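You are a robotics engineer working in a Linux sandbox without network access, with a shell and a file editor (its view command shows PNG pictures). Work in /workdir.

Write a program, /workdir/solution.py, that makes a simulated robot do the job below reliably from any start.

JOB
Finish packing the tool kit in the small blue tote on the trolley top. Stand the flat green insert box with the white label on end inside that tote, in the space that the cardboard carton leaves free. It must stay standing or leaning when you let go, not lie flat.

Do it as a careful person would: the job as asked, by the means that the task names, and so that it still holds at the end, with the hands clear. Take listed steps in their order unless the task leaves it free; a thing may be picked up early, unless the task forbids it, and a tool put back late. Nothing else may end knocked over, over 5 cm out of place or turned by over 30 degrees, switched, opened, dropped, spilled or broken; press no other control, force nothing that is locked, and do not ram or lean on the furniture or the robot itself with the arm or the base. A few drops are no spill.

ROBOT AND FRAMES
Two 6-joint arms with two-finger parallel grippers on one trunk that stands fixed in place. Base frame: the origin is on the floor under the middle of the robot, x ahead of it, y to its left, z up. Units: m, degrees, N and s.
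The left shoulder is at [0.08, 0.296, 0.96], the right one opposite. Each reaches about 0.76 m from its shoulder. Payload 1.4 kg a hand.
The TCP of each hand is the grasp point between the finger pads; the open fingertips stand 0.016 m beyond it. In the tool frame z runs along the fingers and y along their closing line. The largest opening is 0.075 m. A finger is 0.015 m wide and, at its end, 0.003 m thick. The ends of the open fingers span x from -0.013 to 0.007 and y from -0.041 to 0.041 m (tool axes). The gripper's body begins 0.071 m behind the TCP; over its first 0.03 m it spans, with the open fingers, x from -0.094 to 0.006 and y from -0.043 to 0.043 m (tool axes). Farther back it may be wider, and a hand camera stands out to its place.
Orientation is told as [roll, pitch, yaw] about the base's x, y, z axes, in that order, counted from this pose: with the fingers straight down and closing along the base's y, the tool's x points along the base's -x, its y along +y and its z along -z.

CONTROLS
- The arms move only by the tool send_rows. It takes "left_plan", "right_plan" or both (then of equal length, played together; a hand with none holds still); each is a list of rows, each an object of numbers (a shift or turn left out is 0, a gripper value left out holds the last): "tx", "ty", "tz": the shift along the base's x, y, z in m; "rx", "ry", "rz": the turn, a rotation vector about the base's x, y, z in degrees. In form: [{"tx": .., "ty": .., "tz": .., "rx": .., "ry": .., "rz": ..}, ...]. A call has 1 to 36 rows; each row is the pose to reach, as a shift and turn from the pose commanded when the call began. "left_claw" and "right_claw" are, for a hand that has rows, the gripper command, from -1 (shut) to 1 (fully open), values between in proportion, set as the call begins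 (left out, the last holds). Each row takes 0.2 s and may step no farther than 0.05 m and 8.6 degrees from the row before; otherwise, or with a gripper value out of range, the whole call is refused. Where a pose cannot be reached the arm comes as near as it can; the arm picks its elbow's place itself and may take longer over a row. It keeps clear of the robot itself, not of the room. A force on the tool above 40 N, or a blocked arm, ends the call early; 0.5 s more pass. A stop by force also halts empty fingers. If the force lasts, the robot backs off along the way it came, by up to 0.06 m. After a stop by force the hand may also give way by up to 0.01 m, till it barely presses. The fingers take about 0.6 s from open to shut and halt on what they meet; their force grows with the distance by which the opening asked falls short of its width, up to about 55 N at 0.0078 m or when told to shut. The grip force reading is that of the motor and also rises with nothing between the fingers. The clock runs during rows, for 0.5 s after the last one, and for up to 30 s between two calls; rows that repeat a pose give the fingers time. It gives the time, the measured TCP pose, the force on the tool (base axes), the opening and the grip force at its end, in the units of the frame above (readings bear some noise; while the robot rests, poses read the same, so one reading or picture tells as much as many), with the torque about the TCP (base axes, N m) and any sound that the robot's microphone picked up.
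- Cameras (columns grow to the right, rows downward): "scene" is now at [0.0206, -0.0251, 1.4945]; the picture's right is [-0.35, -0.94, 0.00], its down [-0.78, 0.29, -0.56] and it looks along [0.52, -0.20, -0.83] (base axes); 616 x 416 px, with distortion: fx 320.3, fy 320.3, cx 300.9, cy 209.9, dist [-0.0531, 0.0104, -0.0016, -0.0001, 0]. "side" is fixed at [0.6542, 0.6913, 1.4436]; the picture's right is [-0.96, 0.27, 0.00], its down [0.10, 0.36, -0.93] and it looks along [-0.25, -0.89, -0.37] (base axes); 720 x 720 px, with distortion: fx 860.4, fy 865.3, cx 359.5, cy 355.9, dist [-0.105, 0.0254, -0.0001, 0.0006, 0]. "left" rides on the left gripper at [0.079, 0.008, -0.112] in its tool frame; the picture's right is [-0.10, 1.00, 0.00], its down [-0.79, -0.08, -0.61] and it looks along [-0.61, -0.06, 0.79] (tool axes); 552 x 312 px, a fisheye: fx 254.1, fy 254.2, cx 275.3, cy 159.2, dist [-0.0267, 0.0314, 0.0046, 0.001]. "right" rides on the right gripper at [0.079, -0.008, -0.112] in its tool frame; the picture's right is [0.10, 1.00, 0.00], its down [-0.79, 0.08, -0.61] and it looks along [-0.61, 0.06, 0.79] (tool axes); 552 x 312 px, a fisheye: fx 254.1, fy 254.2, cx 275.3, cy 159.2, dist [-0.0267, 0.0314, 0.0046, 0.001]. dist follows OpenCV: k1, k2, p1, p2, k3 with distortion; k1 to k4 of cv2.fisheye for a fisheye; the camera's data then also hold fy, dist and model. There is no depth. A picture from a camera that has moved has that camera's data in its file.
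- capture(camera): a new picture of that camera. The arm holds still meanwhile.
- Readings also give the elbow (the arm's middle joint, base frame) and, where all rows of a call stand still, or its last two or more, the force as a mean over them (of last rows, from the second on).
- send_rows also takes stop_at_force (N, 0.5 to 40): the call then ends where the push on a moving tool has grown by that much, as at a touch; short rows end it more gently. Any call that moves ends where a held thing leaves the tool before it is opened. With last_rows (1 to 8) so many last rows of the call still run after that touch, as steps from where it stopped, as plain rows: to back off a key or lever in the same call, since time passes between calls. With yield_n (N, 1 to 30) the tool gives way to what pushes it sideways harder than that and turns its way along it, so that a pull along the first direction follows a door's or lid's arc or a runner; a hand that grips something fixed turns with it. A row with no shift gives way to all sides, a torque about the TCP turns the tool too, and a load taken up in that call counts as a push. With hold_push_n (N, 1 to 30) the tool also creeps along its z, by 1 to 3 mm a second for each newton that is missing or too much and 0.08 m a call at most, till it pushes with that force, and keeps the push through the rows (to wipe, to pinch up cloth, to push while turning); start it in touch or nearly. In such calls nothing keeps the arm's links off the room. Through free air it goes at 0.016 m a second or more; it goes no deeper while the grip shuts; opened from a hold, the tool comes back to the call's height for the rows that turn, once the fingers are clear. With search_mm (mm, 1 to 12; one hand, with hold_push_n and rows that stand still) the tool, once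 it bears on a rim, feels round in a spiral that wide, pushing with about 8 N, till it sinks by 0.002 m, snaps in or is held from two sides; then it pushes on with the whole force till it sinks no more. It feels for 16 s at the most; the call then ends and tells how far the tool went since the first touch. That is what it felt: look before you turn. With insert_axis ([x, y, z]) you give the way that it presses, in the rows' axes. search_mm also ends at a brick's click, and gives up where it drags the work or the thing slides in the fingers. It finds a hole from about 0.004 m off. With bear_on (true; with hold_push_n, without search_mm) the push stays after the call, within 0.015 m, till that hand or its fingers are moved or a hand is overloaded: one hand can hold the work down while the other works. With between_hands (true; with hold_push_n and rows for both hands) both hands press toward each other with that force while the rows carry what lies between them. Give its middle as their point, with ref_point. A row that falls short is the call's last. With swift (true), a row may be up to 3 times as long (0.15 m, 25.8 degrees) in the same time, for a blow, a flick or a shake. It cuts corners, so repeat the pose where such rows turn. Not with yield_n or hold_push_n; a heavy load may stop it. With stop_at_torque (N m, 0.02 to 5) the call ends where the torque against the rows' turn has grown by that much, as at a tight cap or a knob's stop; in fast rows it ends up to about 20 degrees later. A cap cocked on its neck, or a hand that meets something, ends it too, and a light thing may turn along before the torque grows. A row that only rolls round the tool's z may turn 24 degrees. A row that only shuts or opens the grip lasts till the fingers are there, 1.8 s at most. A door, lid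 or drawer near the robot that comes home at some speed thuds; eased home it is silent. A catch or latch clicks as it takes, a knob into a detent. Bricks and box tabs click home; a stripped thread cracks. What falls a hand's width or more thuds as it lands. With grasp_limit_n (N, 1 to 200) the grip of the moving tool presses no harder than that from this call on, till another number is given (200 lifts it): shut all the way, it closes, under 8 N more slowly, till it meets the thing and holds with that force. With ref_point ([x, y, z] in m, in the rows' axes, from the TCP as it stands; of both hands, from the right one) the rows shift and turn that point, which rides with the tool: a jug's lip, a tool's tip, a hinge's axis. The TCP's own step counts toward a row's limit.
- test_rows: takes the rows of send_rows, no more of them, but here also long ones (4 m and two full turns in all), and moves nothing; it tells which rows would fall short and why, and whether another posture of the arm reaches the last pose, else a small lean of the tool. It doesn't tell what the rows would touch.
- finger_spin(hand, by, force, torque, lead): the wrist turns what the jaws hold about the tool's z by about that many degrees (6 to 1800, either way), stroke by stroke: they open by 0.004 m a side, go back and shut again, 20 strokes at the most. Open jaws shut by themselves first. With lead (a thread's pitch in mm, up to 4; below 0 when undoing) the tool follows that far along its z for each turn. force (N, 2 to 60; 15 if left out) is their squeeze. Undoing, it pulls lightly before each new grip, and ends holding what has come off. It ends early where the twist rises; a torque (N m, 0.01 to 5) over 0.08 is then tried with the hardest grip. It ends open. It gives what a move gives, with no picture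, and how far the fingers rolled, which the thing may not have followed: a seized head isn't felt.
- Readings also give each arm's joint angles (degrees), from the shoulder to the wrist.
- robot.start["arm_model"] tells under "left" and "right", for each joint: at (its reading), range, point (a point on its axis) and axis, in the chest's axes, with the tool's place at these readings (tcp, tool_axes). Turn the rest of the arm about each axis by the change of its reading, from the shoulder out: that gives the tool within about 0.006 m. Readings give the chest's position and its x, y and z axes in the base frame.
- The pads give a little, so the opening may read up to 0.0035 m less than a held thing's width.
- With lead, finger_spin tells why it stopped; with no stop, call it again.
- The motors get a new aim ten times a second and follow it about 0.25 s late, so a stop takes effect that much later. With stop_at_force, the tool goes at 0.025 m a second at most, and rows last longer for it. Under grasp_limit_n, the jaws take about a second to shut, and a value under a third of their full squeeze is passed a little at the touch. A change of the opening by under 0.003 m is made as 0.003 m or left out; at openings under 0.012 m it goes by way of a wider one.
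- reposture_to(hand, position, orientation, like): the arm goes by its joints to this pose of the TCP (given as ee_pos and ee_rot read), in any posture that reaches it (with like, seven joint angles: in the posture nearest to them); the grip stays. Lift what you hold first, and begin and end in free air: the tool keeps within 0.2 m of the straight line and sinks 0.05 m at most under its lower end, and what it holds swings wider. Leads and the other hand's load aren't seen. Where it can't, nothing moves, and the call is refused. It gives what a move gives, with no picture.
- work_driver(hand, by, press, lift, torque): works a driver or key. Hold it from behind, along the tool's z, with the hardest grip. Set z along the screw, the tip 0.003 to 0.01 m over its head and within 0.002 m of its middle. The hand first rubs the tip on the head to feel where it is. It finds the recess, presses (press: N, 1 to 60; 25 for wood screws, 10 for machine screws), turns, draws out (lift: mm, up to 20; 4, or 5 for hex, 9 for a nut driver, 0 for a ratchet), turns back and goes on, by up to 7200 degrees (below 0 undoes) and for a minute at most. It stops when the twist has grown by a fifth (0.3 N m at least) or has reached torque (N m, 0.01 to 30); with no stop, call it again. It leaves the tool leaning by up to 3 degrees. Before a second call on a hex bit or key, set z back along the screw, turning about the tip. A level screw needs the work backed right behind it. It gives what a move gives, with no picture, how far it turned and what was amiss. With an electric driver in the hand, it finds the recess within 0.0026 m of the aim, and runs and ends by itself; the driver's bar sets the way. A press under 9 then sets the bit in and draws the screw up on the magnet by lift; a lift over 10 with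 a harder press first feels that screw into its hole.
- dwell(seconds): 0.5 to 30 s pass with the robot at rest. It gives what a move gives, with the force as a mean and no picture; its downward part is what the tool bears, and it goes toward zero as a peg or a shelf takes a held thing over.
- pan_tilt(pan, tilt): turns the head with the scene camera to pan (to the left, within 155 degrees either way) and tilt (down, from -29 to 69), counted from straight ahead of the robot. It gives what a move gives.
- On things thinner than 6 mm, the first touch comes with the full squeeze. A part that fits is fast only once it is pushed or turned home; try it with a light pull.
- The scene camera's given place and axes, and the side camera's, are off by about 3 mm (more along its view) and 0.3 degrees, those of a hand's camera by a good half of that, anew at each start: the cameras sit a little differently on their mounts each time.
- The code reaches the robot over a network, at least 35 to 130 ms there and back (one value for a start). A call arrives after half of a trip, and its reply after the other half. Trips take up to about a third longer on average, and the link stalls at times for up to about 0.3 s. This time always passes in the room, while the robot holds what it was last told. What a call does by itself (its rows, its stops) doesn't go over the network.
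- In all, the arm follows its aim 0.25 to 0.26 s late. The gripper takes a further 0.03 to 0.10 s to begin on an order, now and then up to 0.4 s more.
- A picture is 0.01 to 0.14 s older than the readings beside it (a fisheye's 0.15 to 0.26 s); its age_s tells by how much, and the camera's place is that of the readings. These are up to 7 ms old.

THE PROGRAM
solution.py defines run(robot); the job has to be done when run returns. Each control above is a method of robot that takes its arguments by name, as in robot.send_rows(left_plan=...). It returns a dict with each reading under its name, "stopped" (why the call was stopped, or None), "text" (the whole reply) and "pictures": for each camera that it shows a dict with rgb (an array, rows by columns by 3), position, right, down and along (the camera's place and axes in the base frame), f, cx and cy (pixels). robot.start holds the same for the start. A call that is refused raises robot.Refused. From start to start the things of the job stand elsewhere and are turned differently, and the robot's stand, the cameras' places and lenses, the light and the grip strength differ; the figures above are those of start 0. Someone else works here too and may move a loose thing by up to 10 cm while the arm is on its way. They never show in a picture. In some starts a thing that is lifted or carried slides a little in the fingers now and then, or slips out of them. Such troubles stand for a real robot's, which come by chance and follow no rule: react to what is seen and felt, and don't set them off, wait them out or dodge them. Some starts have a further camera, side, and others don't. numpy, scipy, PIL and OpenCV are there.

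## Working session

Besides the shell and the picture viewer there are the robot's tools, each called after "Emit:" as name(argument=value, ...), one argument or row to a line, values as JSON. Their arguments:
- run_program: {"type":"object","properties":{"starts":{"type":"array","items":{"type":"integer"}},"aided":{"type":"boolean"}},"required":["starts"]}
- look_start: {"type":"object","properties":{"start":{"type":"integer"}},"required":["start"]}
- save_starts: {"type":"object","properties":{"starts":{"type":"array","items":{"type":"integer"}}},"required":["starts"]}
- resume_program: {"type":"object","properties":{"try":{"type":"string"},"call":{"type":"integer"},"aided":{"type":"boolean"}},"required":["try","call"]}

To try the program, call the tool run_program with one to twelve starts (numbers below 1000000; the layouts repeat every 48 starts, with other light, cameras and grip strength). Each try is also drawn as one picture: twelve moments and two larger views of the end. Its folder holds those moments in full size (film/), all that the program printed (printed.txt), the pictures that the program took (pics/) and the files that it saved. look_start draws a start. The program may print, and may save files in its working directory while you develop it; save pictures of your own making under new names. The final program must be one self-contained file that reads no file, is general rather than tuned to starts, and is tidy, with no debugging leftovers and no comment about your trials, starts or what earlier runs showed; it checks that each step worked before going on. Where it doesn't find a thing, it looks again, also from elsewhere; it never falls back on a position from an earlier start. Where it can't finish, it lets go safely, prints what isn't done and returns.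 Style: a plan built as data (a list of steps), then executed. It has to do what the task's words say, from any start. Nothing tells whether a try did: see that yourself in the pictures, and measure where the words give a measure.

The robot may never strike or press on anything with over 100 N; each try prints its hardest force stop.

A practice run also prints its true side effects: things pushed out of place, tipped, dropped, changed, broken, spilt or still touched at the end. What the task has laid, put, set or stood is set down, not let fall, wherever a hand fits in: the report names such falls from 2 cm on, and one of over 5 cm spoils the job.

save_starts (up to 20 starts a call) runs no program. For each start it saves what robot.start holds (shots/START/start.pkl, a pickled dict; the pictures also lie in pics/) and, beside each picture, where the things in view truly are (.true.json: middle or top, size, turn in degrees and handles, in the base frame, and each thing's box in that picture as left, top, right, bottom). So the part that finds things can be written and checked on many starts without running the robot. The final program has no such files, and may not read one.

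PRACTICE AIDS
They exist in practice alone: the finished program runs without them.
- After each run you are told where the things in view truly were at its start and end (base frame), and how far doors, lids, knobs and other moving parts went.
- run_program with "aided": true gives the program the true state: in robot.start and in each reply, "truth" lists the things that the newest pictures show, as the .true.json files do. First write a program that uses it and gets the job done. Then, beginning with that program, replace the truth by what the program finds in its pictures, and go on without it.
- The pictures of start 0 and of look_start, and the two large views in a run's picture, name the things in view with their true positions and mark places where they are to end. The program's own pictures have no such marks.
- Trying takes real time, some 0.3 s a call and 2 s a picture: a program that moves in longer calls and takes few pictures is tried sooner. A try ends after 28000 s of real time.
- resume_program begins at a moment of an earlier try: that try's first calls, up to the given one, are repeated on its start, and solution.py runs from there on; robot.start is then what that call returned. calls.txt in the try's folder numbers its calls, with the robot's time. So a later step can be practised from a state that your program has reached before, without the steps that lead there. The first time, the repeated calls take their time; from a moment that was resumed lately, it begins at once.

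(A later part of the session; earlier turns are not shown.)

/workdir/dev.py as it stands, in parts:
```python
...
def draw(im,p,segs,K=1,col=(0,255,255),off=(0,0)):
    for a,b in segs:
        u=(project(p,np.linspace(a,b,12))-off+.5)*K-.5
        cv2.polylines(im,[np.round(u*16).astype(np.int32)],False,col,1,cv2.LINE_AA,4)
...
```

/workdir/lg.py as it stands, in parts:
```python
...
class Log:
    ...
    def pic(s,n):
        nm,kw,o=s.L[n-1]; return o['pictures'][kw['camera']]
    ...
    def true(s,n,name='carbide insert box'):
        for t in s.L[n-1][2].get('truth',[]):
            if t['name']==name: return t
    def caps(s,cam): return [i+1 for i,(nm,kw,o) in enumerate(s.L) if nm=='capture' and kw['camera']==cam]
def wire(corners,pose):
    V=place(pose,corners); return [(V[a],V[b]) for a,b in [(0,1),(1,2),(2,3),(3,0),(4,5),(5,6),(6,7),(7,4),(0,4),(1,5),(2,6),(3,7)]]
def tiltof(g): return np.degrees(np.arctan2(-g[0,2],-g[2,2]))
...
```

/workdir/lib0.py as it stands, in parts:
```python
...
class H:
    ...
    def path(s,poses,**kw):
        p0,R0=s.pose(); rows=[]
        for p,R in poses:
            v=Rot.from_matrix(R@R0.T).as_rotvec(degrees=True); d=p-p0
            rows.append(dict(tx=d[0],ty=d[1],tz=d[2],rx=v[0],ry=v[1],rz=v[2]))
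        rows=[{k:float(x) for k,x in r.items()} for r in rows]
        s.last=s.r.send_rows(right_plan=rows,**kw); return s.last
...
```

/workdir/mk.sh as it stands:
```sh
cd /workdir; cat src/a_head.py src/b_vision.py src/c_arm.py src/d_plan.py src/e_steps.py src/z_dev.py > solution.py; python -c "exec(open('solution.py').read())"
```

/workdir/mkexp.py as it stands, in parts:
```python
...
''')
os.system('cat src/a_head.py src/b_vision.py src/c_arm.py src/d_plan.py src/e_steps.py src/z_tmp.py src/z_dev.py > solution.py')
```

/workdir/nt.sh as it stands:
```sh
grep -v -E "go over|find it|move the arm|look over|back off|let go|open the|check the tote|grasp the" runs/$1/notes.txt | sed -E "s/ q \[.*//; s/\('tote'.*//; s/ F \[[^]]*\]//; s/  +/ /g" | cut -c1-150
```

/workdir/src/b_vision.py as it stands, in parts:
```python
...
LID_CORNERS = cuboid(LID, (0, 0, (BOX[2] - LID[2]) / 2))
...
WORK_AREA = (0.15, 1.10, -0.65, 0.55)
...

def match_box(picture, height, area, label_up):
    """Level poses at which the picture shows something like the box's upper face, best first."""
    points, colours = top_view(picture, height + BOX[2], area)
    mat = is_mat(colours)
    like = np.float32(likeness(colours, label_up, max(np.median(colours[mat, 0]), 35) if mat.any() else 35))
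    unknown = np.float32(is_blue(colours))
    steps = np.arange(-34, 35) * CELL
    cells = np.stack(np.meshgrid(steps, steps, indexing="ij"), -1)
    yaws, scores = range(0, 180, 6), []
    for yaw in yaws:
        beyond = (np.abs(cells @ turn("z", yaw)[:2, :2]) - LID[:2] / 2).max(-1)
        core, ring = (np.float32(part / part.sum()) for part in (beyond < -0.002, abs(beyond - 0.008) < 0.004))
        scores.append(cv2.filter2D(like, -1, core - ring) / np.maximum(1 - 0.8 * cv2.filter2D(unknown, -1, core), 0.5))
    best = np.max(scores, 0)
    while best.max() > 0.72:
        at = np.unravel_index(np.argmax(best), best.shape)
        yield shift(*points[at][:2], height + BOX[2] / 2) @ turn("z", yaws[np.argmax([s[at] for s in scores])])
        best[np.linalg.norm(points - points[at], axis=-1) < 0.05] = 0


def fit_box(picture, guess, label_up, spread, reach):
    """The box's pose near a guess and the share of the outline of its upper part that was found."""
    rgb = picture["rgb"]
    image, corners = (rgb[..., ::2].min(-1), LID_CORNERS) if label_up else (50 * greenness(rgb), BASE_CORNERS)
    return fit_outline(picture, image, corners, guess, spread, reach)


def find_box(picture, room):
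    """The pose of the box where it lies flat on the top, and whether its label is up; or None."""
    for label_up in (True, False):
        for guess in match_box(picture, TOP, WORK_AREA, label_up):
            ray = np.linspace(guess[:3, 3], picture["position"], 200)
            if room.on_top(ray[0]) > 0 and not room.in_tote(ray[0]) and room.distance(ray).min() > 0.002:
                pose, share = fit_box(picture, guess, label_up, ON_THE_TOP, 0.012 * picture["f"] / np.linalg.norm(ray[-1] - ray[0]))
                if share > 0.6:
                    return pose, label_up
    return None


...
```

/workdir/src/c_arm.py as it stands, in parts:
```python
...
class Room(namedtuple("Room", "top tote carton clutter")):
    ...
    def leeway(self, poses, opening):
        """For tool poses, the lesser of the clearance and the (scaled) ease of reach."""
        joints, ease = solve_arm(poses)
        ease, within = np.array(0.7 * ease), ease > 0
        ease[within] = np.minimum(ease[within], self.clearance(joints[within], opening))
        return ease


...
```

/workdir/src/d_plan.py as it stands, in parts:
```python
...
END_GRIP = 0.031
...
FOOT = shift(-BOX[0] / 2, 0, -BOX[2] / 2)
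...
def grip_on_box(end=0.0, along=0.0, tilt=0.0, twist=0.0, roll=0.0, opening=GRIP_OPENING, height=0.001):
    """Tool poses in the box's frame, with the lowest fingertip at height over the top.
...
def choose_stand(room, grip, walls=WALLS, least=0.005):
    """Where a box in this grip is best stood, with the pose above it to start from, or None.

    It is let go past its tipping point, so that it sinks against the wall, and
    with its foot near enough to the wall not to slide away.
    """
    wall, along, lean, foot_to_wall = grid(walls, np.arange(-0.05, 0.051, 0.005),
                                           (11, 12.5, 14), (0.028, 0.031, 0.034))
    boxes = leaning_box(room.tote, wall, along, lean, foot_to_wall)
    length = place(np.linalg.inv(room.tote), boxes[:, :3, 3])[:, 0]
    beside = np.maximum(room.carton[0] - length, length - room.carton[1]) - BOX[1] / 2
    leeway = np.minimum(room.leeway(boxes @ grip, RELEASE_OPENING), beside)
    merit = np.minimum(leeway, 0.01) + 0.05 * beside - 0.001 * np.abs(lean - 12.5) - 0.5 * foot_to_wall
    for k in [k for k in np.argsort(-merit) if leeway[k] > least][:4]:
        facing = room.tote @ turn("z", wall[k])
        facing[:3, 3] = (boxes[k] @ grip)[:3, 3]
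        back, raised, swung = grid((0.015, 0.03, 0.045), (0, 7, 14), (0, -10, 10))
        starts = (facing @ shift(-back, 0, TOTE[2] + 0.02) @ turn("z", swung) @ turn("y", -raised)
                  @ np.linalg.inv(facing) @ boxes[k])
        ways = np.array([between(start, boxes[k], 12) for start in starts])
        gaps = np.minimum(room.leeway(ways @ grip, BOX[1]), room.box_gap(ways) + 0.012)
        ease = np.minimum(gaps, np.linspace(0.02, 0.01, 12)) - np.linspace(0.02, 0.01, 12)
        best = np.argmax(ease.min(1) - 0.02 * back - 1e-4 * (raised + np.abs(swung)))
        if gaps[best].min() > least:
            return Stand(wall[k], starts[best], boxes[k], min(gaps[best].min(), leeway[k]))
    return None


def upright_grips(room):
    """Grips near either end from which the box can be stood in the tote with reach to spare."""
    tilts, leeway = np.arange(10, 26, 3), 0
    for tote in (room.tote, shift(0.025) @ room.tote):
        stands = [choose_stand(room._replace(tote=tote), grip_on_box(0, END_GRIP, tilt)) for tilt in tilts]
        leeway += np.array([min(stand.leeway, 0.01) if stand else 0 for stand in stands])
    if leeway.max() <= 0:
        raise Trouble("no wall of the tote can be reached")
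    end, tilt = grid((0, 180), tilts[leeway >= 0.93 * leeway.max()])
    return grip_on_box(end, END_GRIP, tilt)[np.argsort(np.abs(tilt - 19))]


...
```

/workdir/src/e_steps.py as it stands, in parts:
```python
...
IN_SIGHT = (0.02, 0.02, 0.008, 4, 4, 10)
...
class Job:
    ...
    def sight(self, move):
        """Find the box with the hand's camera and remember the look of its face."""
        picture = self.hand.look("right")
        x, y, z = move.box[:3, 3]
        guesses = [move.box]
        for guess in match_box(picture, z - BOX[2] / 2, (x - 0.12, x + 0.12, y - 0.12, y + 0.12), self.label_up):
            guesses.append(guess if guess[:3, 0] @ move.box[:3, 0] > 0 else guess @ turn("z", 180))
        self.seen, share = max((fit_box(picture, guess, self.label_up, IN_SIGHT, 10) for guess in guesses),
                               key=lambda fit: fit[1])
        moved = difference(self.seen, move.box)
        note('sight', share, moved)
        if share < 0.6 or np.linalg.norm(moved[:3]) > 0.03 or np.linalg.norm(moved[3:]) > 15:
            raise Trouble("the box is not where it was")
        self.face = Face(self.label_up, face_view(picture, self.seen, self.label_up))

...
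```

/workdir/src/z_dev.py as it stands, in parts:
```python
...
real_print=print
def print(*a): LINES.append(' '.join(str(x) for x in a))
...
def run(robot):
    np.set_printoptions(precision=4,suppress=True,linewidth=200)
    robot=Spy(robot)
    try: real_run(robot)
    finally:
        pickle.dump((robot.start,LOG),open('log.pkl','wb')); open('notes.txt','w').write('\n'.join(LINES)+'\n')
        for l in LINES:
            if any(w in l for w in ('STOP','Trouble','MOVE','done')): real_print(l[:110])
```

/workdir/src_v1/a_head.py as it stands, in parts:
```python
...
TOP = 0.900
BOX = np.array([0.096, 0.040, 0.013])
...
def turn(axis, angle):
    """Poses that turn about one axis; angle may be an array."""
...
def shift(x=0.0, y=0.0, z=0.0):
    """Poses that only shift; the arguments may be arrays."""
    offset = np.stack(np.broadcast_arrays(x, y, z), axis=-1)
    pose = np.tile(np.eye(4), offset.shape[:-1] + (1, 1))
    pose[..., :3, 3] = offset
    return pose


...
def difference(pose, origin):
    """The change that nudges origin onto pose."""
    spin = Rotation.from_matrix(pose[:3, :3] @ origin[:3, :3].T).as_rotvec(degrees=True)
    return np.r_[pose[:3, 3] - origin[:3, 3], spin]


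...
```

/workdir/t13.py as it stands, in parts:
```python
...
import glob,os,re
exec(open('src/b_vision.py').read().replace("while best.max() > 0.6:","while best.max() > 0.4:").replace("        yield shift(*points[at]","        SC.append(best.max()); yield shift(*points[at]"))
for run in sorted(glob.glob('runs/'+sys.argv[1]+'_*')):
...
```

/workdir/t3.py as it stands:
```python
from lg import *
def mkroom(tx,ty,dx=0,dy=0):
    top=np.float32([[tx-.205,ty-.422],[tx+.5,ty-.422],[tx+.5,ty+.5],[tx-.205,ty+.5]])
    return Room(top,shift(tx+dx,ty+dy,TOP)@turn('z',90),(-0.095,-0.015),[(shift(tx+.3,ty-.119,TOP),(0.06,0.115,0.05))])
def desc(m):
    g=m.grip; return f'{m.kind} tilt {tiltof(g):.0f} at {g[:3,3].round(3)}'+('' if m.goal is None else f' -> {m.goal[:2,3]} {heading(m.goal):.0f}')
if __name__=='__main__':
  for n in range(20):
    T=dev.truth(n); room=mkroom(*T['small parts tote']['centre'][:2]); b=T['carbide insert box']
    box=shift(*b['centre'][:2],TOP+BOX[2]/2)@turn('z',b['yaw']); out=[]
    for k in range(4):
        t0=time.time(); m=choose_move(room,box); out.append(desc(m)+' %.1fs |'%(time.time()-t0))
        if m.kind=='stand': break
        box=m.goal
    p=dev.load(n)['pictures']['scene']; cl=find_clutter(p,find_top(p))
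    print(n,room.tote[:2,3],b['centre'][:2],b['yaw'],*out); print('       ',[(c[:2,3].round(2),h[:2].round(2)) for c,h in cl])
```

Emit:
run_program(
  starts=[0,1,4,5,7,9,10,11],
  aided=true,
)

```text
start 0: the program ran to its end; ended at 79 s after 53 calls; force stops 0; side effects: none; picture: runs/013_start0/film.png
truly, at the start (base frame, m): carbide insert box middle [0.477, -0.297, 0.906], turned 14.0 degrees; small parts tote middle [0.55, -0.031, 0.95], turned -90.0 degrees; circlips carton middle [0.55, -0.086, 0.925], turned -90.0 degrees; hand tap middle [0.429, -0.148, 0.526], turned 60.0 degrees; flange nut middle [0.43, 0.135, 0.528], turned -90.0 degrees; ring gauge middle [0.45, 0.335, 0.528], turned -90.0 degrees; steel bush middle [0.5, -0.255, 0.54], turned -90.0 degrees; hand tap middle [0.498, 0.203, 0.524], turned 40.0 degrees
truly, at the end (base frame, m): carbide insert box middle [0.599, 0.009, 0.953], turned -177.0 degrees; small parts tote middle [0.55, -0.031, 0.95], turned -90.0 degrees; flange nut middle [0.43, 0.135, 0.528], turned -90.0 degrees; ring gauge middle [0.45, 0.335, 0.528], turned -90.0 degrees; hand tap middle [0.498, 0.203, 0.524], turned 40.0 degrees; circlips carton middle [0.55, -0.086, 0.925], turned -90.0 degrees
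   4 MOVE carry True [ 0.482 -0.294] 15.485 [-0.0028  0.      0.0115] [ 0.1736  0.     -0.9848] [ 0.42  -0.245
   23 MOVE stand True [ 0.4247 -0.2478] -107.584 [ 0.0362 -0.      0.0126] [-0.3256  0.     -0.9455] False
The job is done.

start 1: the program ran to its end; ended at 91 s after 68 calls; force stops 0; side effects: none; picture: runs/013_start1/film.png
truly, at the start (base frame, m): carbide insert box middle [0.607, -0.263, 0.906], turned 176.0 degrees; small parts tote middle [0.5, -0.081, 0.95], turned -90.0 degrees; drawing middle [0.712, 0.26, 0.9], its own corners [[0.542, 0.197, 0.9], [0.829, 0.121, 0.901], [0.882, 0.324, 0.9], [0.595, 0.4, 0.899]], 100% lying open; circlips carton middle [0.5, -0.136, 0.925], turned -90.0 degrees
truly, at the end (base frame, m): carbide insert box middle [0.546, -0.038, 0.953], turned 0.0 degrees; small parts tote middle [0.5, -0.081, 0.95], turned -90.0 degrees; circlips carton middle [0.5, -0.136, 0.925], turned -90.0 degrees; drawing middle [0.712, 0.26, 0.9], its own corners [[0.542, 0.197, 0.9], [0.829, 0.121, 0.901], [0.882, 0.324, 0.9], [0.595, 0.4, 0.899]], 100% lying open
   3 MOVE carry True [ 0.6133 -0.2651] 175.829 [ 0.008  -0.      0.0119] [-0.5    0.    -0.866] [ 0.37 -0.27]
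Trouble: could not close in on it: the box is not where it was
   13 MOVE carry True [ 0.6778 -0.3285] 173.654 [ 0.0283 -0.      0.0113] [-0.6428  0.     -0.766 ] [ 0.37 -0.
   37 MOVE stand True [ 0.3617 -0.2622] 120.491 [0.0362 0.     0.0126] [-0.3256  0.     -0.9455] False
The job is done.

start 4: the program ran to its end; ended at 73 s after 55 calls; force stops 0; side effects: none; picture: runs/013_start4/film.png
truly, at the start (base frame, m): carbide insert box middle [0.48, -0.365, 0.906], turned 34.0 degrees; small parts tote middle [0.5, -0.081, 0.95], turned -90.0 degrees; drawing middle [0.712, 0.26, 0.9], its own corners [[0.542, 0.197, 0.9], [0.829, 0.121, 0.901], [0.882, 0.324, 0.9], [0.595, 0.4, 0.899]], 100% lying open; circlips carton middle [0.5, -0.136, 0.925], turned -90.0 degrees
truly, at the end (base frame, m): carbide insert box middle [0.546, -0.039, 0.953], turned -177.0 degrees; small parts tote middle [0.5, -0.081, 0.95], turned -90.0 degrees; circlips carton middle [0.5, -0.136, 0.925], turned -90.0 degrees; drawing middle [0.712, 0.26, 0.9], its own corners [[0.542, 0.197, 0.9], [0.829, 0.121, 0.901], [0.882, 0.324, 0.9], [0.595, 0.4, 0.899]], 100% lying open
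   3 MOVE carry True [ 0.4844 -0.3633] 34.679 [-0.0055  0.      0.0119] [ 0.342   0.     -0.9397] [ 0.37  -0.2
   28 MOVE stand True [ 0.372  -0.2494] -107.433 [ 0.0362 -0.      0.0126] [-0.3256  0.     -0.9455] False
The job is done.

start 5: the program ran to its end; ended at 83 s after 58 calls; force stops 0; side effects: none; picture: runs/013_start5/film.png
truly, at the start (base frame, m): carbide insert box middle [0.626, -0.259, 0.906], turned -104.0 degrees; small parts tote middle [0.55, -0.031, 0.95], turned -90.0 degrees; circlips carton middle [0.55, -0.086, 0.925], turned -90.0 degrees; hand tap middle [0.429, -0.148, 0.526], turned 60.0 degrees; flange nut middle [0.43, 0.135, 0.528], turned -90.0 degrees; ring gauge middle [0.45, 0.335, 0.528], turned -90.0 degrees; steel bush middle [0.5, -0.255, 0.54], turned -90.0 degrees; hand tap middle [0.498, 0.203, 0.524], turned 40.0 degrees
truly, at the end (base frame, m): carbide insert box middle [0.6, 0.007, 0.953], turned 0.0 degrees; small parts tote middle [0.55, -0.031, 0.95], turned -90.0 degrees; flange nut middle [0.43, 0.135, 0.528], turned -90.0 degrees; ring gauge middle [0.45, 0.335, 0.528], turned -90.0 degrees; hand tap middle [0.498, 0.203, 0.524], turned 40.0 degrees; circlips carton middle [0.55, -0.086, 0.925], turned -90.0 degrees
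   4 MOVE carry True [ 0.6248 -0.2595] 76.954 [-0.0092  0.0047  0.0146] [ 0.5766 -0.2951 -0.7618] [ 0.42  -0.2
   32 MOVE stand True [ 0.4122 -0.2547] -119.589 [ 0.0378 -0.      0.0128] [-0.4226  0.     -0.9063] False
The job is done.

start 7: the program ran to its end; ended at 77 s after 59 calls; force stops 0; side effects: none; picture: runs/013_start7/film.png
truly, at the start (base frame, m): carbide insert box middle [0.482, -0.243, 0.906], turned 155.0 degrees; small parts tote middle [0.6, -0.081, 0.95], turned -90.0 degrees; circlips carton middle [0.6, -0.136, 0.925], turned -90.0 degrees; ring gauge middle [0.5, 0.285, 0.528], turned -90.0 degrees; hand tap middle [0.479, -0.198, 0.526], turned 60.0 degrees; steel bush middle [0.55, -0.305, 0.54], turned -90.0 degrees
truly, at the end (base frame, m): carbide insert box middle [0.648, -0.066, 0.953], turned 0.0 degrees; small parts tote middle [0.6, -0.081, 0.95], turned -90.0 degrees; ring gauge middle [0.5, 0.285, 0.528], turned -90.0 degrees
   4 MOVE carry True [ 0.4887 -0.2502] 155.198 [ 0.0103 -0.      0.0113] [-0.6428  0.     -0.766 ] [ 0.47  -0.
   29 MOVE stand True [ 0.4705 -0.2426] 121.167 [0.0362 0.     0.0126] [-0.3256  0.     -0.9455] False
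The job is done.

start 9: the program ran to its end; ended at 255 s after 161 calls; force stops 0; side effects: none; picture: runs/013_start9/film.png
truly, at the start (base frame, m): carbide insert box middle [0.6, -0.366, 0.906], turned 48.0 degrees; small parts tote middle [0.55, -0.031, 0.95], turned -90.0 degrees; circlips carton middle [0.55, -0.086, 0.925], turned -90.0 degrees; ring gauge middle [0.45, 0.335, 0.528], turned -90.0 degrees; hand tap middle [0.429, -0.148, 0.526], turned 60.0 degrees; steel bush middle [0.5, -0.255, 0.54], turned -90.0 degrees; flange nut middle [0.43, 0.135, 0.528], turned -90.0 degrees; hand tap middle [0.498, 0.203, 0.524], turned 40.0 degrees
truly, at the end (base frame, m): carbide insert box middle [0.666, -0.397, 0.906], turned 49.0 degrees; small parts tote middle [0.55, -0.031, 0.95], turned -90.0 degrees; twist drill middle [0.856, -0.185, 0.94], turned -104.0 degrees; circlips carton middle [0.55, -0.086, 0.925], turned -90.0 degrees; gauge case middle [0.85, -0.15, 0.917], turned -90.0 degrees; ring gauge middle [0.45, 0.335, 0.528], turned -90.0 degrees; flange nut middle [0.43, 0.135, 0.528], turned -90.0 degrees; hand tap middle [0.498, 0.203, 0.524], turned 40.0 degrees
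True [ 0.673 -0.392] 48.627 [-0.0057  0.0098  0.0268] [ 0.3536 -0.6124 -0.7071] [ 0.6022 -0.32
Trouble: could not find it with the hand's camera: the box is not where it was
   68 MOVE drag True [ 0.6729 -0.3921] 48.207 [-0.0057  0.0098  0.0268] [ 0.3536 -0.6124 -0.7071] [ 0.6022 -0.
Trouble: could not find it with the hand's camera: the box is not where it was
   76 MOVE drag True [ 0.6732 -0.3923] 48.286 [-0.0057  0.0098  0.0268] [ 0.3536 -0.6124 -0.7071] [ 0.6025 -0.
Trouble: could not find it with the hand's camera: the box is not where it was
   84 MOVE drag True [ 0.6731 -0.3923] 48.456 [-0.0057  0.0098  0.0268] [ 0.3536 -0.6124 -0.7071] [ 0.6023 -0.
Trouble: could not find it with the hand's camera: the box is not where it was
   92 MOVE drag True [ 0.6731 -0.3922] 48.654 [-0.0057  0.0098  0.0268] [ 0.3536 -0.6124 -0.7071] [ 0.6024 -0.
Trouble: could not find it with the hand's camera: the box is not where it was
   100 MOVE drag True [ 0.6729 -0.3921] 48.775 [-0.0057  0.0098  0.0268] [ 0.3536 -0.6124 -0.7071] [ 0.6022 -0
Trouble: could not find it with the hand's camera: the box is not where it was
   108 MOVE drag True [ 0.6729 -0.3921] 48.186 [-0.0057  0.0098  0.0268] [ 0.3536 -0.6124 -0.7071] [ 0.6022 -0
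Trouble: could not find it with the hand's camera: the box is not where it was
   116 MOVE drag True [ 0.6727 -0.392 ] 48.308 [-0.0057  0.0098  0.0268] [ 0.3536 -0.6124 -0.7071] [ 0.602  -0
Trouble: could not find it with the hand's camera: the box is not where it was
   124 MOVE drag True [ 0.6728 -0.3919] 48.841 [-0.0057  0.0098  0.0268] [ 0.3536 -0.6124 -0.7071] [ 0.6021 -0
Trouble: could not find it with the hand's camera: the box is not where it was
   132 MOVE drag True [ 0.6729 -0.3922] 47.909 [-0.0057  0.0098  0.0268] [ 0.3536 -0.6124 -0.7071] [ 0.6022 -0
Trouble: could not find it with the hand's camera: the box is not where it was
   140 MOVE drag True [ 0.6731 -0.3923] 48.425 [-0.0057  0.0098  0.0268] [ 0.3536 -0.6124 -0.7071] [ 0.6024 -0
Trouble: could not find it with the hand's camera: the box is not where it was
   148 MOVE drag True [ 0.6729 -0.3922] 48.096 [-0.0057  0.0098  0.0268] [ 0.3536 -0.6124 -0.7071] [ 0.6022 -0
Trouble: could not find it with the hand's camera: the box is not where it was
   156 MOVE drag True [ 0.673  -0.3923] 48.45 [-0.0057  0.0098  0.0268] [ 0.3536 -0.6124 -0.7071] [ 0.6023 -0.
Trouble: could not find it with the hand's camera: the box is not where it was
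Not done: the box does not stand in the tote.

start 10: the program ran to its end; ended at 55 s after 41 calls; force stops 0; side effects: none; picture: runs/013_start10/film.png
truly, at the start (base frame, m): carbide insert box middle [0.46, -0.315, 0.906], turned -62.0 degrees; small parts tote middle [0.55, -0.081, 0.95], turned -90.0 degrees; circlips carton middle [0.55, -0.136, 0.925], turned -90.0 degrees; hand tap middle [0.429, -0.198, 0.526], turned 60.0 degrees; ring gauge middle [0.45, 0.285, 0.528], turned -90.0 degrees; steel bush middle [0.5, -0.305, 0.54], turned -90.0 degrees; flange nut middle [0.43, 0.085, 0.528], turned -90.0 degrees; hand tap middle [0.498, 0.153, 0.524], turned 40.0 degrees
truly, at the end (base frame, m): carbide insert box middle [0.598, -0.037, 0.953], turned 180.0 degrees; small parts tote middle [0.55, -0.081, 0.95], turned -90.0 degrees; ring gauge middle [0.45, 0.285, 0.528], turned -90.0 degrees; flange nut middle [0.43, 0.085, 0.528], turned -90.0 degrees; circlips carton middle [0.55, -0.136, 0.925], turned -90.0 degrees; hand tap middle [0.498, 0.153, 0.524], turned 40.0 degrees
   4 MOVE stand True [ 0.4601 -0.3091] 118.547 [0.0362 0.     0.0126] [-0.3256  0.     -0.9455] False
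The job is done.

start 11: the program ran to its end; ended at 99 s after 72 calls; force stops 0; side effects: none; picture: runs/013_start11/film.png
truly, at the start (base frame, m): carbide insert box middle [0.528, -0.18, 0.906], turned -178.0 degrees; small parts tote middle [0.5, -0.031, 0.95], turned -90.0 degrees; circlips carton middle [0.5, -0.086, 0.925], turned -90.0 degrees; twist drill middle [0.806, -0.185, 0.94], turned -104.0 degrees; gauge case middle [0.8, -0.15, 0.917], turned -90.0 degrees
truly, at the end (base frame, m): carbide insert box middle [0.545, 0.007, 0.953], turned 0.0 degrees; small parts tote middle [0.5, -0.031, 0.95], turned -90.0 degrees; circlips carton middle [0.5, -0.086, 0.925], turned -90.0 degrees
   3 MOVE drag True [ 0.535  -0.1861] 2.094 [-0.0047 -0.0081  0.0276] [ 0.2939  0.509  -0.809 ] [ 0.5197 -0.22
   18 MOVE carry True [ 0.5202 -0.2205] 2.004 [-0.0055  0.      0.0119] [ 0.342   0.     -0.9397] [ 0.42  -0.2
   44 MOVE stand True [ 0.4242 -0.2559] -107.072 [ 0.0362 -0.      0.0126] [-0.3256  0.     -0.9455] False
The job is done.
```

```bash
cd /workdir && python - <<'EOF'
s=open('src/z_dev.py').read()
a=s.index("        for l in LINES:")
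s=s[:a]+'''        real_print(' '.join(l.split()[2]+('' if l.split()[3]=='True' else '(down)') if 'MOVE' in l else '!'+l.split('could not ')[1][:16].replace(' ','_') if 'Trouble' in l else 'SLIP' if 'left the tool' in l else 'STOP' if 'STOP' in l else l[:15] for l in LINES if any(w in l for w in ('STOP','Trouble','MOVE','done')))[:400])
'''
open('src/z_dev.py','w').write(s)
EOF
sh nt.sh 013_start9 | head -20; sh nt.sh 013_start7 | grep -E "held|down|tote |right"; cat > t9.py <<'EOF'
from lg import *
L=Log('013_start9'); c=L.caps('right'); print(c[:8]); n=62
p=L.pic(n); im=dev.big(p,2); t=L.true(n); b=shift(.673,-.392,.9065)@turn('z',48.5); dev.draw(im,p,wire(LID_CORNERS,b)[4:8],2)
x,y,z=b[:3,3]
for g in [b]+list(match_box(p,TOP,(x-.12,x+.12,y-.12,y+.12),True)):
    f,s=fit_box(p,g,True,(0.02,0.02,0.008,4,4,10),10); print(s,difference(f,b)); dev.draw(im,p,wire(LID_CORNERS,f)[4:8],2,(0,0,255))
cv2.imwrite('pics/m.png',im)
EOF
python t9.py
```

```text
 [4 scene] ('box', [0.6, -0.366, 0.906], 48.0, 0, [0.9, 0.913]) 
4 find the box and a move for it: t 4.4 [0.2758, -0.322, 1.1823] [0.4, -47.6, -6.3] w 0.075 0.0
 4 MOVE carry True [ 0.6063 -0.3607] 47.077 [0.0083 0.0035 0.0113] [ 0.604 -0.2198 -0.766 ] [ 0.42 -0.245]
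 [6 right] ('box', [0.666, -0.397, 0.906], 49.0, 0, [0.9, 0.913]) 
 6 sight 1.0 [ 0.0423 -0.0205 0.0021 -3.1103 -2.7571 0.7163]
12 find the box and a move for it: t 19.7 [0.279, -0.3239, 1.1832] [0.2, -48.7, -5.7] w 0.062 0.1
 12 MOVE drag True [ 0.6729 -0.3923] 48.558 [-0.0057 0.0098 0.0268] [ 0.3536 -0.6124 -0.7071] [ 0.6022 -0.3215]
 14 sight 0.25 [-0.0124 0.0048 0.007 1.4192 -1.9662 2.8345]
20 find the box and a move for it: t 34.4 [0.2807, -0.3235, 1.1815] [0.0, -47.4, -6.4] w 0.0139 0.0
 20 MOVE drag True [ 0.6729 -0.3921] 48.548 [-0.0057 0.0098 0.0268] [ 0.3536 -0.6124 -0.7071] [ 0.6022 -0.3214]
 22 sight 0.266 [-0.013 0.0036 0.0083 1.4055 -1.9332 1.598 ]
28 find the box and a move for it: t 46.8 [0.2773, -0.3245, 1.1839] [0.2, -47.9, -7.1] w 0.0139 0.1
 28 MOVE drag True [ 0.6731 -0.3922] 48.272 [-0.0057 0.0098 0.0268] [ 0.3536 -0.6124 -0.7071] [ 0.6023 -0.3215]
 30 sight 0.266 [-0.0127 0.0042 0.0088 1.4624 -1.8633 2.0243]
36 find the box and a move for it: t 59.4 [0.2781, -0.3256, 1.1923] [0.0, -48.7, -6.9] w 0.0139 0.1
 36 MOVE drag True [ 0.673 -0.3922] 48.117 [-0.0057 0.0098 0.0268] [ 0.3536 -0.6124 -0.7071] [ 0.6023 -0.3214]
 38 sight 0.281 [-0.0125 0.0038 0.0071 1.7668 -2.0201 3.1151]
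44 find the box and a move for it: t 71.8 [0.2789, -0.3238, 1.1798] [-0.3, -47.8, -6.4] w 0.0139 0.0
 44 MOVE drag True [ 0.6731 -0.3923] 48.46 [-0.0057 0.0098 0.0268] [ 0.3536 -0.6124 -0.7071] [ 0.6024 -0.3215]
 46 sight 0.281 [-0.0109 0.0036 0.0073 1.514 -2.3518 3.1517]
24 set it down: t 28.0 [0.4643, -0.2371, 0.9178] [0.3, -40.4, -60.1] w 0.0392 16.1
 [42 right] ('box', [0.464, -0.241, 0.92], 122.0, 1, [0.912, 0.927]) 
 42 held 0.964 [ 0.0019 0. -0.0011 -0.3031 0.565 -2.2749] [ 0.0377 -0.0007 0.0108] 0.961
 [44 right] ('box', [0.64, -0.049, 1.089], -167.0, 96, [1.04, 1.138]) 
 44 held 0.958 [-0.001 0.0007 0.004 -0.1461 -3.9888 1.6137] [ 0.039 -0.0005 0.0122] 0.983
44 tip it upright over the tote: t 58.9 [0.6297, -0.0505, 1.1223] [3.4, -70.7, -4.6] w 0.0396 16.7
 45 check tote 0.743 [-0.0002 0.0009 0. -0.0013 -0.0009 0.0768] (np.float64(-0.093), np.float64(-0.01499999999999993), np.float64(-0.095), np.float64(
 [47 right] ('box', [0.631, -0.045, 1.035], -130.0, 90, [0.987, 1.084]) 
 47 held 0.961 [-0.0002 -0.0001 0.0002 -0.3162 -0.3798 -0.0807] [ 0.039 -0.0003 0.0122] 0.984
 47 tote 0.875 [-0.0076 0.0019 -0.0037 -0.7504 1.9131 -1.3016]
 [49 right] ('box', [0.623, -0.05, 1.001], -2.0, 85, [0.953, 1.05]) 
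 49 held 0.97 [ 0.0003 0.0001 -0.0005 -0.4717 -0.5088 -0.0765] [ 0.0392 -0.0002 0.0113] 0.947
 49 tote 0.873 [ 0.0023 -0.0024 0.0008 0.0119 -0.3997 -0.273 ]
 52 down [ 0.0171 -0.045 0.0062] 80.379
 [53 right] ('box', [0.645, -0.066, 0.953], -3.0, 80, [0.905, 1.002]) 
[6, 8, 14, 16, 22, 24, 30, 32]
0.265625 [-0.0118  0.0038  0.0071  1.5948 -2.1926  1.8469]
```

View /workdir/pics/m.png

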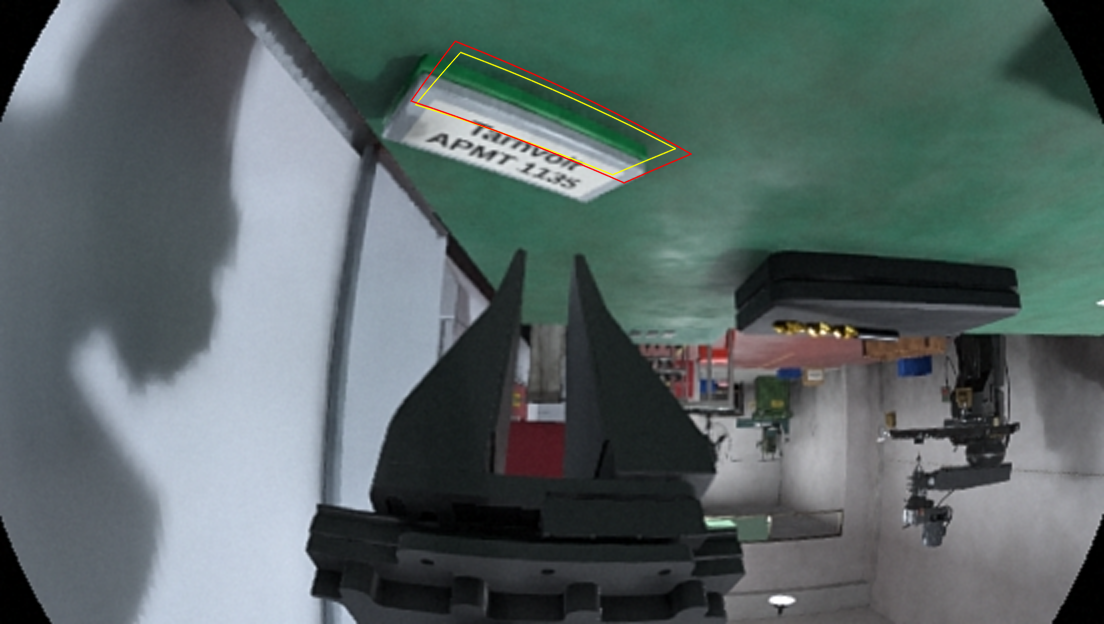

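```bash
cd /workdir && python - <<'EOF'
s=open('src/b_vision.py').read()
s=s.replace("def match_box(picture, height, area, label_up):","def match_box(picture, height, area, label_up, least):")
s=s.replace("while best.max() > 0.72:","while best.max() > least:")
s=s.replace("match_box(picture, TOP, WORK_AREA, label_up)","match_box(picture, TOP, WORK_AREA, label_up, 0.72)")
open('src/b_vision.py','w').write(s)
s=open('src/e_steps.py').read()
s=s.replace('''        guesses = [move.box]
        for guess in match_box(picture, z - BOX[2] / 2, (x - 0.12, x + 0.12, y - 0.12, y + 0.12), self.label_up):
            guesses.append(guess if guess[:3, 0] @ move.box[:3, 0] > 0 else guess @ turn("z", 180))
''','''        guesses = [move.box]
        for height in z - BOX[2] / 2 + np.array([0, -0.01, 0.01]):
            for guess in match_box(picture, height, (x - 0.1, x + 0.1, y - 0.1, y + 0.1), self.label_up, 0.4):
                guesses.append(guess if guess[:3, 0] @ move.box[:3, 0] > 0 else guess @ turn("z", 180))
''')
open('src/e_steps.py','w').write(s)
s=open('src/d_plan.py').read()
s=s.replace("RELEASE_OPENING), beside)","RELEASE_OPENING), beside / 2)")
open('src/d_plan.py','w').write(s)
EOF
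cat > t9.py <<'EOF'
from lg import *
L=Log('013_start9'); 
for n in (14,22,62):
  p=L.pic(n); b=shift(.673,-.392,.9065)@turn('z',48.5); x,y,z=b[:3,3]; t0=time.time()
  for h in (0,-.01,.01):
    for g in match_box(p,TOP+h,(x-.1,x+.1,y-.1,y+.1),True,.4):
      f,s=fit_box(p,g,True,(0.02,0.02,0.008,4,4,10),10); print(n,h,s,difference(f,b))
  print(time.time()-t0)
EOF
python t9.py
cat > rel.py <<'EOF'
from lg import *
import glob,os,re
for run in sorted(glob.glob('runs/'+sys.argv[1]+'_*'),key=lambda r:int(r.split('start')[1])):
    run=os.path.basename(run); L=Log(run); txt=open(f'runs/{run}/notes.txt').read()
    for m in re.finditer(r'(\d+) down \[\s*(\S+)\s+(\S+)\s+(\S+)\s*\] (\S+)',txt):
        n=int(m[1])+1; t=L.true(n); T=L.true(n,'small parts tote'); e=None
        for k in L.caps('scene'):
            if k>n: e=L.true(k); T=T or L.true(k,'small parts tote'); break
        if not t or not T: print(run,'no truth',e and e['tilt']); continue
        tilt=t['tilt']; lean=abs(90-tilt); foot=t['centre'][0]-.048*np.sin(np.radians(lean))+.0065
        print(run.ljust(14),'wall %.0f/%.0f'%(1e3*(.067+float(m[3])),1e3*(T['centre'][0]+.067-foot)),'side %.0f/%.0f'%(1e3*float(m[2]),1e3*(t['centre'][1]-T['centre'][1])),
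          'z %.0f/%.0f'%(1e3*(float(m[4])-.005),1e3*(t['foot_top_z'][0]-.905)),'lean %.0f/%.0f'%(90-float(m[5]),lean),'yaw %.0f'%((t['yaw']+90)%180-90),'end',e and abs(90-e['tilt']),'tote',T['centre'][:2])
EOF
python rel.py 013
```

```text
14 0 0.296875 [ -0.0221  -0.107   -0.0005   1.1396   0.0687 -51.8848]
14 0 0.34375 [  0.0843  -0.1155  -0.0048   2.0572   0.1153 -50.8471]
14 0 0.96875 [ 0.0078 -0.0123  0.0086 -1.2625 -3.487   1.101 ]
14 0 0.265625 [  0.0126  -0.1093  -0.0003  -0.7985  -1.3164 -49.7606]
14 0 0.453125 [ 0.0759 -0.0053 -0.0041 -2.2289  0.0775 90.7446]
14 -0.01 0.578125 [ 0.0487 -0.0321 -0.0258 -3.4318  0.5009  0.7861]
14 -0.01 0.3125 [  0.0927  -0.122   -0.0109   1.9816   0.7538 -51.1935]
14 -0.01 0.765625 [  0.0899   0.0076  -0.0192  14.7947  -6.1831 108.9252]
14 0.01 0.96875 [ 0.0075 -0.0121  0.0088 -1.3347 -3.2827  0.8155]
14 0.01 0.296875 [ -0.0308  -0.0988   0.0074   3.4151  -0.0772 124.8487]
14 0.01 0.359375 [  0.0835  -0.1074   0.0041   1.3066  -1.0045 -51.0984]
14 0.01 0.21875 [  0.0918   0.0708   0.0111  -0.6762   0.3427 -46.9245]
14 0.01 0.28125 [  0.0475  -0.1022   0.0073   1.3798   0.642  -51.3663]
0.44391655921936035
22 0 0.34375 [ -0.0263  -0.1026   0.0034   0.4861  -1.4132 -51.1837]
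22 0 0.3125 [  0.0827  -0.1169  -0.0056   2.3332   0.1245 -51.0157]
22 0 0.765625 [ 0.0118 -0.0124  0.0032 10.968   3.1818  9.7039]
22 0 0.25 [  0.0084  -0.1132   0.0001  -2.3286  -1.4224 -59.3043]
22 0 0.828125 [  0.0659   0.0052  -0.0065  16.2205  -6.9584 110.4478]
22 -0.01 0.625 [ 0.0419 -0.0331 -0.0194 -2.6187  1.601  -0.2815]
22 -0.01 0.75 [  0.1013   0.0064  -0.0202  11.8134   2.502  109.5821]
22 -0.01 0.3469387755102041 [ -0.0449  -0.1131  -0.0086   0.6863  -0.3137 -52.0251]
22 0.01 0.984375 [ 0.003  -0.013   0.0117 -0.686  -2.2883  0.2536]
22 0.01 0.328125 [ -0.0345  -0.0982   0.0066   3.7389  -0.6802 124.358 ]
22 0.01 0.359375 [  0.0904  -0.1069   0.0053   1.5738  -0.5236 -51.4774]
22 0.01 0.125 [  0.0976   0.0782   0.0097  -2.9015  -0.3338 -45.8452]
0.4164738655090332
62 0 0.328125 [ -0.0269  -0.1056   0.0001   0.694   -0.1736 -51.7162]
62 0 0.328125 [  0.0832  -0.115   -0.0038   1.5377  -0.4555 -50.9508]
62 0 0.84375 [ 0.0119 -0.0118  0.0025 11.166   3.6419  9.5786]
62 0 0.34375 [  0.0086  -0.1044   0.0027   1.8717  -0.6485 -49.8035]
62 0 0.40625 [ 0.0675 -0.0064 -0.0001 -0.2997 -2.045  93.4981]
62 -0.01 0.59375 [ 0.0383 -0.0306 -0.0182 -2.8243  3.3185 -2.2468]
62 -0.01 0.34375 [ -0.0201  -0.112   -0.0056   0.6217  -1.8431 -50.201 ]
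62 -0.01 0.8125 [  0.0895   0.0059  -0.0178  14.6633  -7.1788 108.5281]
62 0.01 0.953125 [ 0.0033 -0.0127  0.0112 -0.678  -2.29    0.5094]
62 0.01 0.328125 [ -0.0352  -0.0981   0.0067   3.806   -0.5018 124.9441]
62 0.01 0.34375 [  0.0811  -0.1064   0.0052   0.6153  -1.6429 -50.6406]
62 0.01 0.125 [  0.0917   0.0853   0.009   -0.6245   0.4586 -46.4414]
62 0.01 0.234375 [  0.0415  -0.1007   0.0084   0.3372  -0.754  -51.1784]
0.43000245094299316
013_start0     wall 27/21 side 40/39 z -3/0 lean 13/9 yaw 2 end 11 tote [0.55, -0.031]
013_start1     wall 28/28 side 42/43 z 0/1 lean 12/13 yaw -1 end 17 tote [0.5, -0.081]
013_start4     wall 30/27 side 40/40 z 0/2 lean 12/9 yaw -3 end 16 tote [0.5, -0.081]
013_start5     wall 23/19 side 36/37 z -0/0 lean 11/9 yaw -4 end 11 tote [0.55, -0.031]
013_start7     wall 22/24 side 17/15 z 1/0 lean 10/10 yaw -3 end 14 tote [0.6, -0.081]
013_start10    wall 26/26 side 46/44 z 0/0 lean 12/10 yaw 1 end 15 tote [0.55, -0.081]
013_start11    wall 30/31 side 40/38 z 0/0 lean 12/11 yaw 1 end 18 tote [0.5, -0.031]
```

```bash
cd /workdir && python - <<'EOF'
s=open('src/d_plan.py').read()
s=s.replace("(11, 12.5, 14), (0.028, 0.031, 0.034))","(14, 15.5, 17), (0.031, 0.034))")
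s=s.replace("np.abs(lean - 12.5)","np.abs(lean - 15.5)")
open('src/d_plan.py','w').write(s)
s=open('src/e_steps.py').read()
s=s.replace('''        self.seen, share = max((fit_box(picture, guess, self.label_up, IN_SIGHT, 10) for guess in guesses),
                               key=lambda fit: fit[1])
''','''        fits = [fit_box(picture, guess, self.label_up, IN_SIGHT, 10) for guess in guesses]
        self.seen, share = max(fits, key=lambda fit: fit[1] - 0.01 * np.linalg.norm(difference(fit[0], move.box)[3:5]))
''')
open('src/e_steps.py','w').write(s)
EOF
cat > t14.py <<'EOF'
from t3 import *
for tx in (.5,.55,.6):
  for ty in (-.031,-.081):
    room=mkroom(tx+.005,ty); out=[]
    for tilt in range(4,29,3):
        s=choose_stand(room,grip_on_box(0,END_GRIP,tilt),least=-1)
        if s is None: out.append('None'); continue
        f=np.linalg.inv(room.tote)@s.final; ft=(f@FOOT)[:2,3]
        out.append('%d:%.0f(%.0f %.0f %.0f)'%(tilt,1e3*s.leeway,1e3*ft[0],1e3*(.067+ft[1]),90-np.degrees(np.arccos(f[2,2]))))
    print(tx,ty,*out,[round(tiltof(g)) for g in upright_grips(room) if g[0,3]>0])
EOF
python t14.py
```

```text
0.5 -0.031 4:1(40 34 14) 7:3(40 34 16) 10:5(40 34 16) 13:9(40 34 16) 16:9(40 31 16) 19:9(45 31 16) 22:9(45 31 16) 25:9(45 31 16) 28:9(45 31 16) [19, 22, 16, 13, 25]
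0.5 -0.081 4:1(40 34 14) 7:3(40 34 16) 10:5(40 34 16) 13:9(40 34 16) 16:9(40 31 16) 19:9(45 31 16) 22:9(45 31 16) 25:9(45 31 16) 28:9(45 31 16) [19, 22, 16, 13, 25]
0.55 -0.031 4:-2(66 37 16) 7:3(40 34 16) 10:5(40 34 16) 13:9(40 34 16) 16:9(40 31 16) 19:9(45 31 16) 22:10(45 31 14) 25:10(25 31 14) 28:5(15 31 14) [19, 22, 13]
0.55 -0.081 4:-2(66 32 16) 7:3(40 34 16) 10:5(40 34 16) 13:9(40 34 16) 16:9(40 31 16) 19:9(45 31 16) 22:9(45 31 16) 25:9(45 31 16) 28:11(45 31 14) [13, 25]
0.6 -0.031 4:-2(66 87 16) 7:3(40 34 16) 10:5(40 34 16) 13:9(35 34 16) 16:10(25 34 14) 19:4(15 31 14) 22:-0(5 31 14) 25:-5(-5 31 14) 28:-11(-15 31 14) [13]
0.6 -0.081 4:-2(66 82 16) 7:3(40 34 16) 10:5(40 34 16) 13:9(40 34 16) 16:9(40 31 16) 19:11(40 31 14) 22:9(25 31 14) 25:4(15 31 14) 28:-0(5 34 14) [16, 13]
```

```bash
cd /workdir && python - <<'EOF'
s=open('src/d_plan.py').read()
s=s.replace("min(stand.leeway, 0.01) if stand","min(stand.leeway, 0.009) if stand").replace("leeway >= 0.93 * leeway.max()","leeway >= 0.9 * leeway.max()")
s=s.replace("merit = np.minimum(leeway, 0.01) + 0.05 * beside","merit = np.minimum(leeway, 0.009) + 0.05 * beside")
open('src/d_plan.py','w').write(s)
EOF
python t14.py | sed 's/4:.*)//'; sh mk.sh
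```

```text
0.5 -0.031  [19, 22, 16, 13, 25]
0.5 -0.081  [19, 22, 16, 13, 25]
0.55 -0.031  [19, 22, 16, 13]
0.55 -0.081  [19, 22, 16, 13, 25]
0.6 -0.031  [13]
0.6 -0.081  [16, 13]
```

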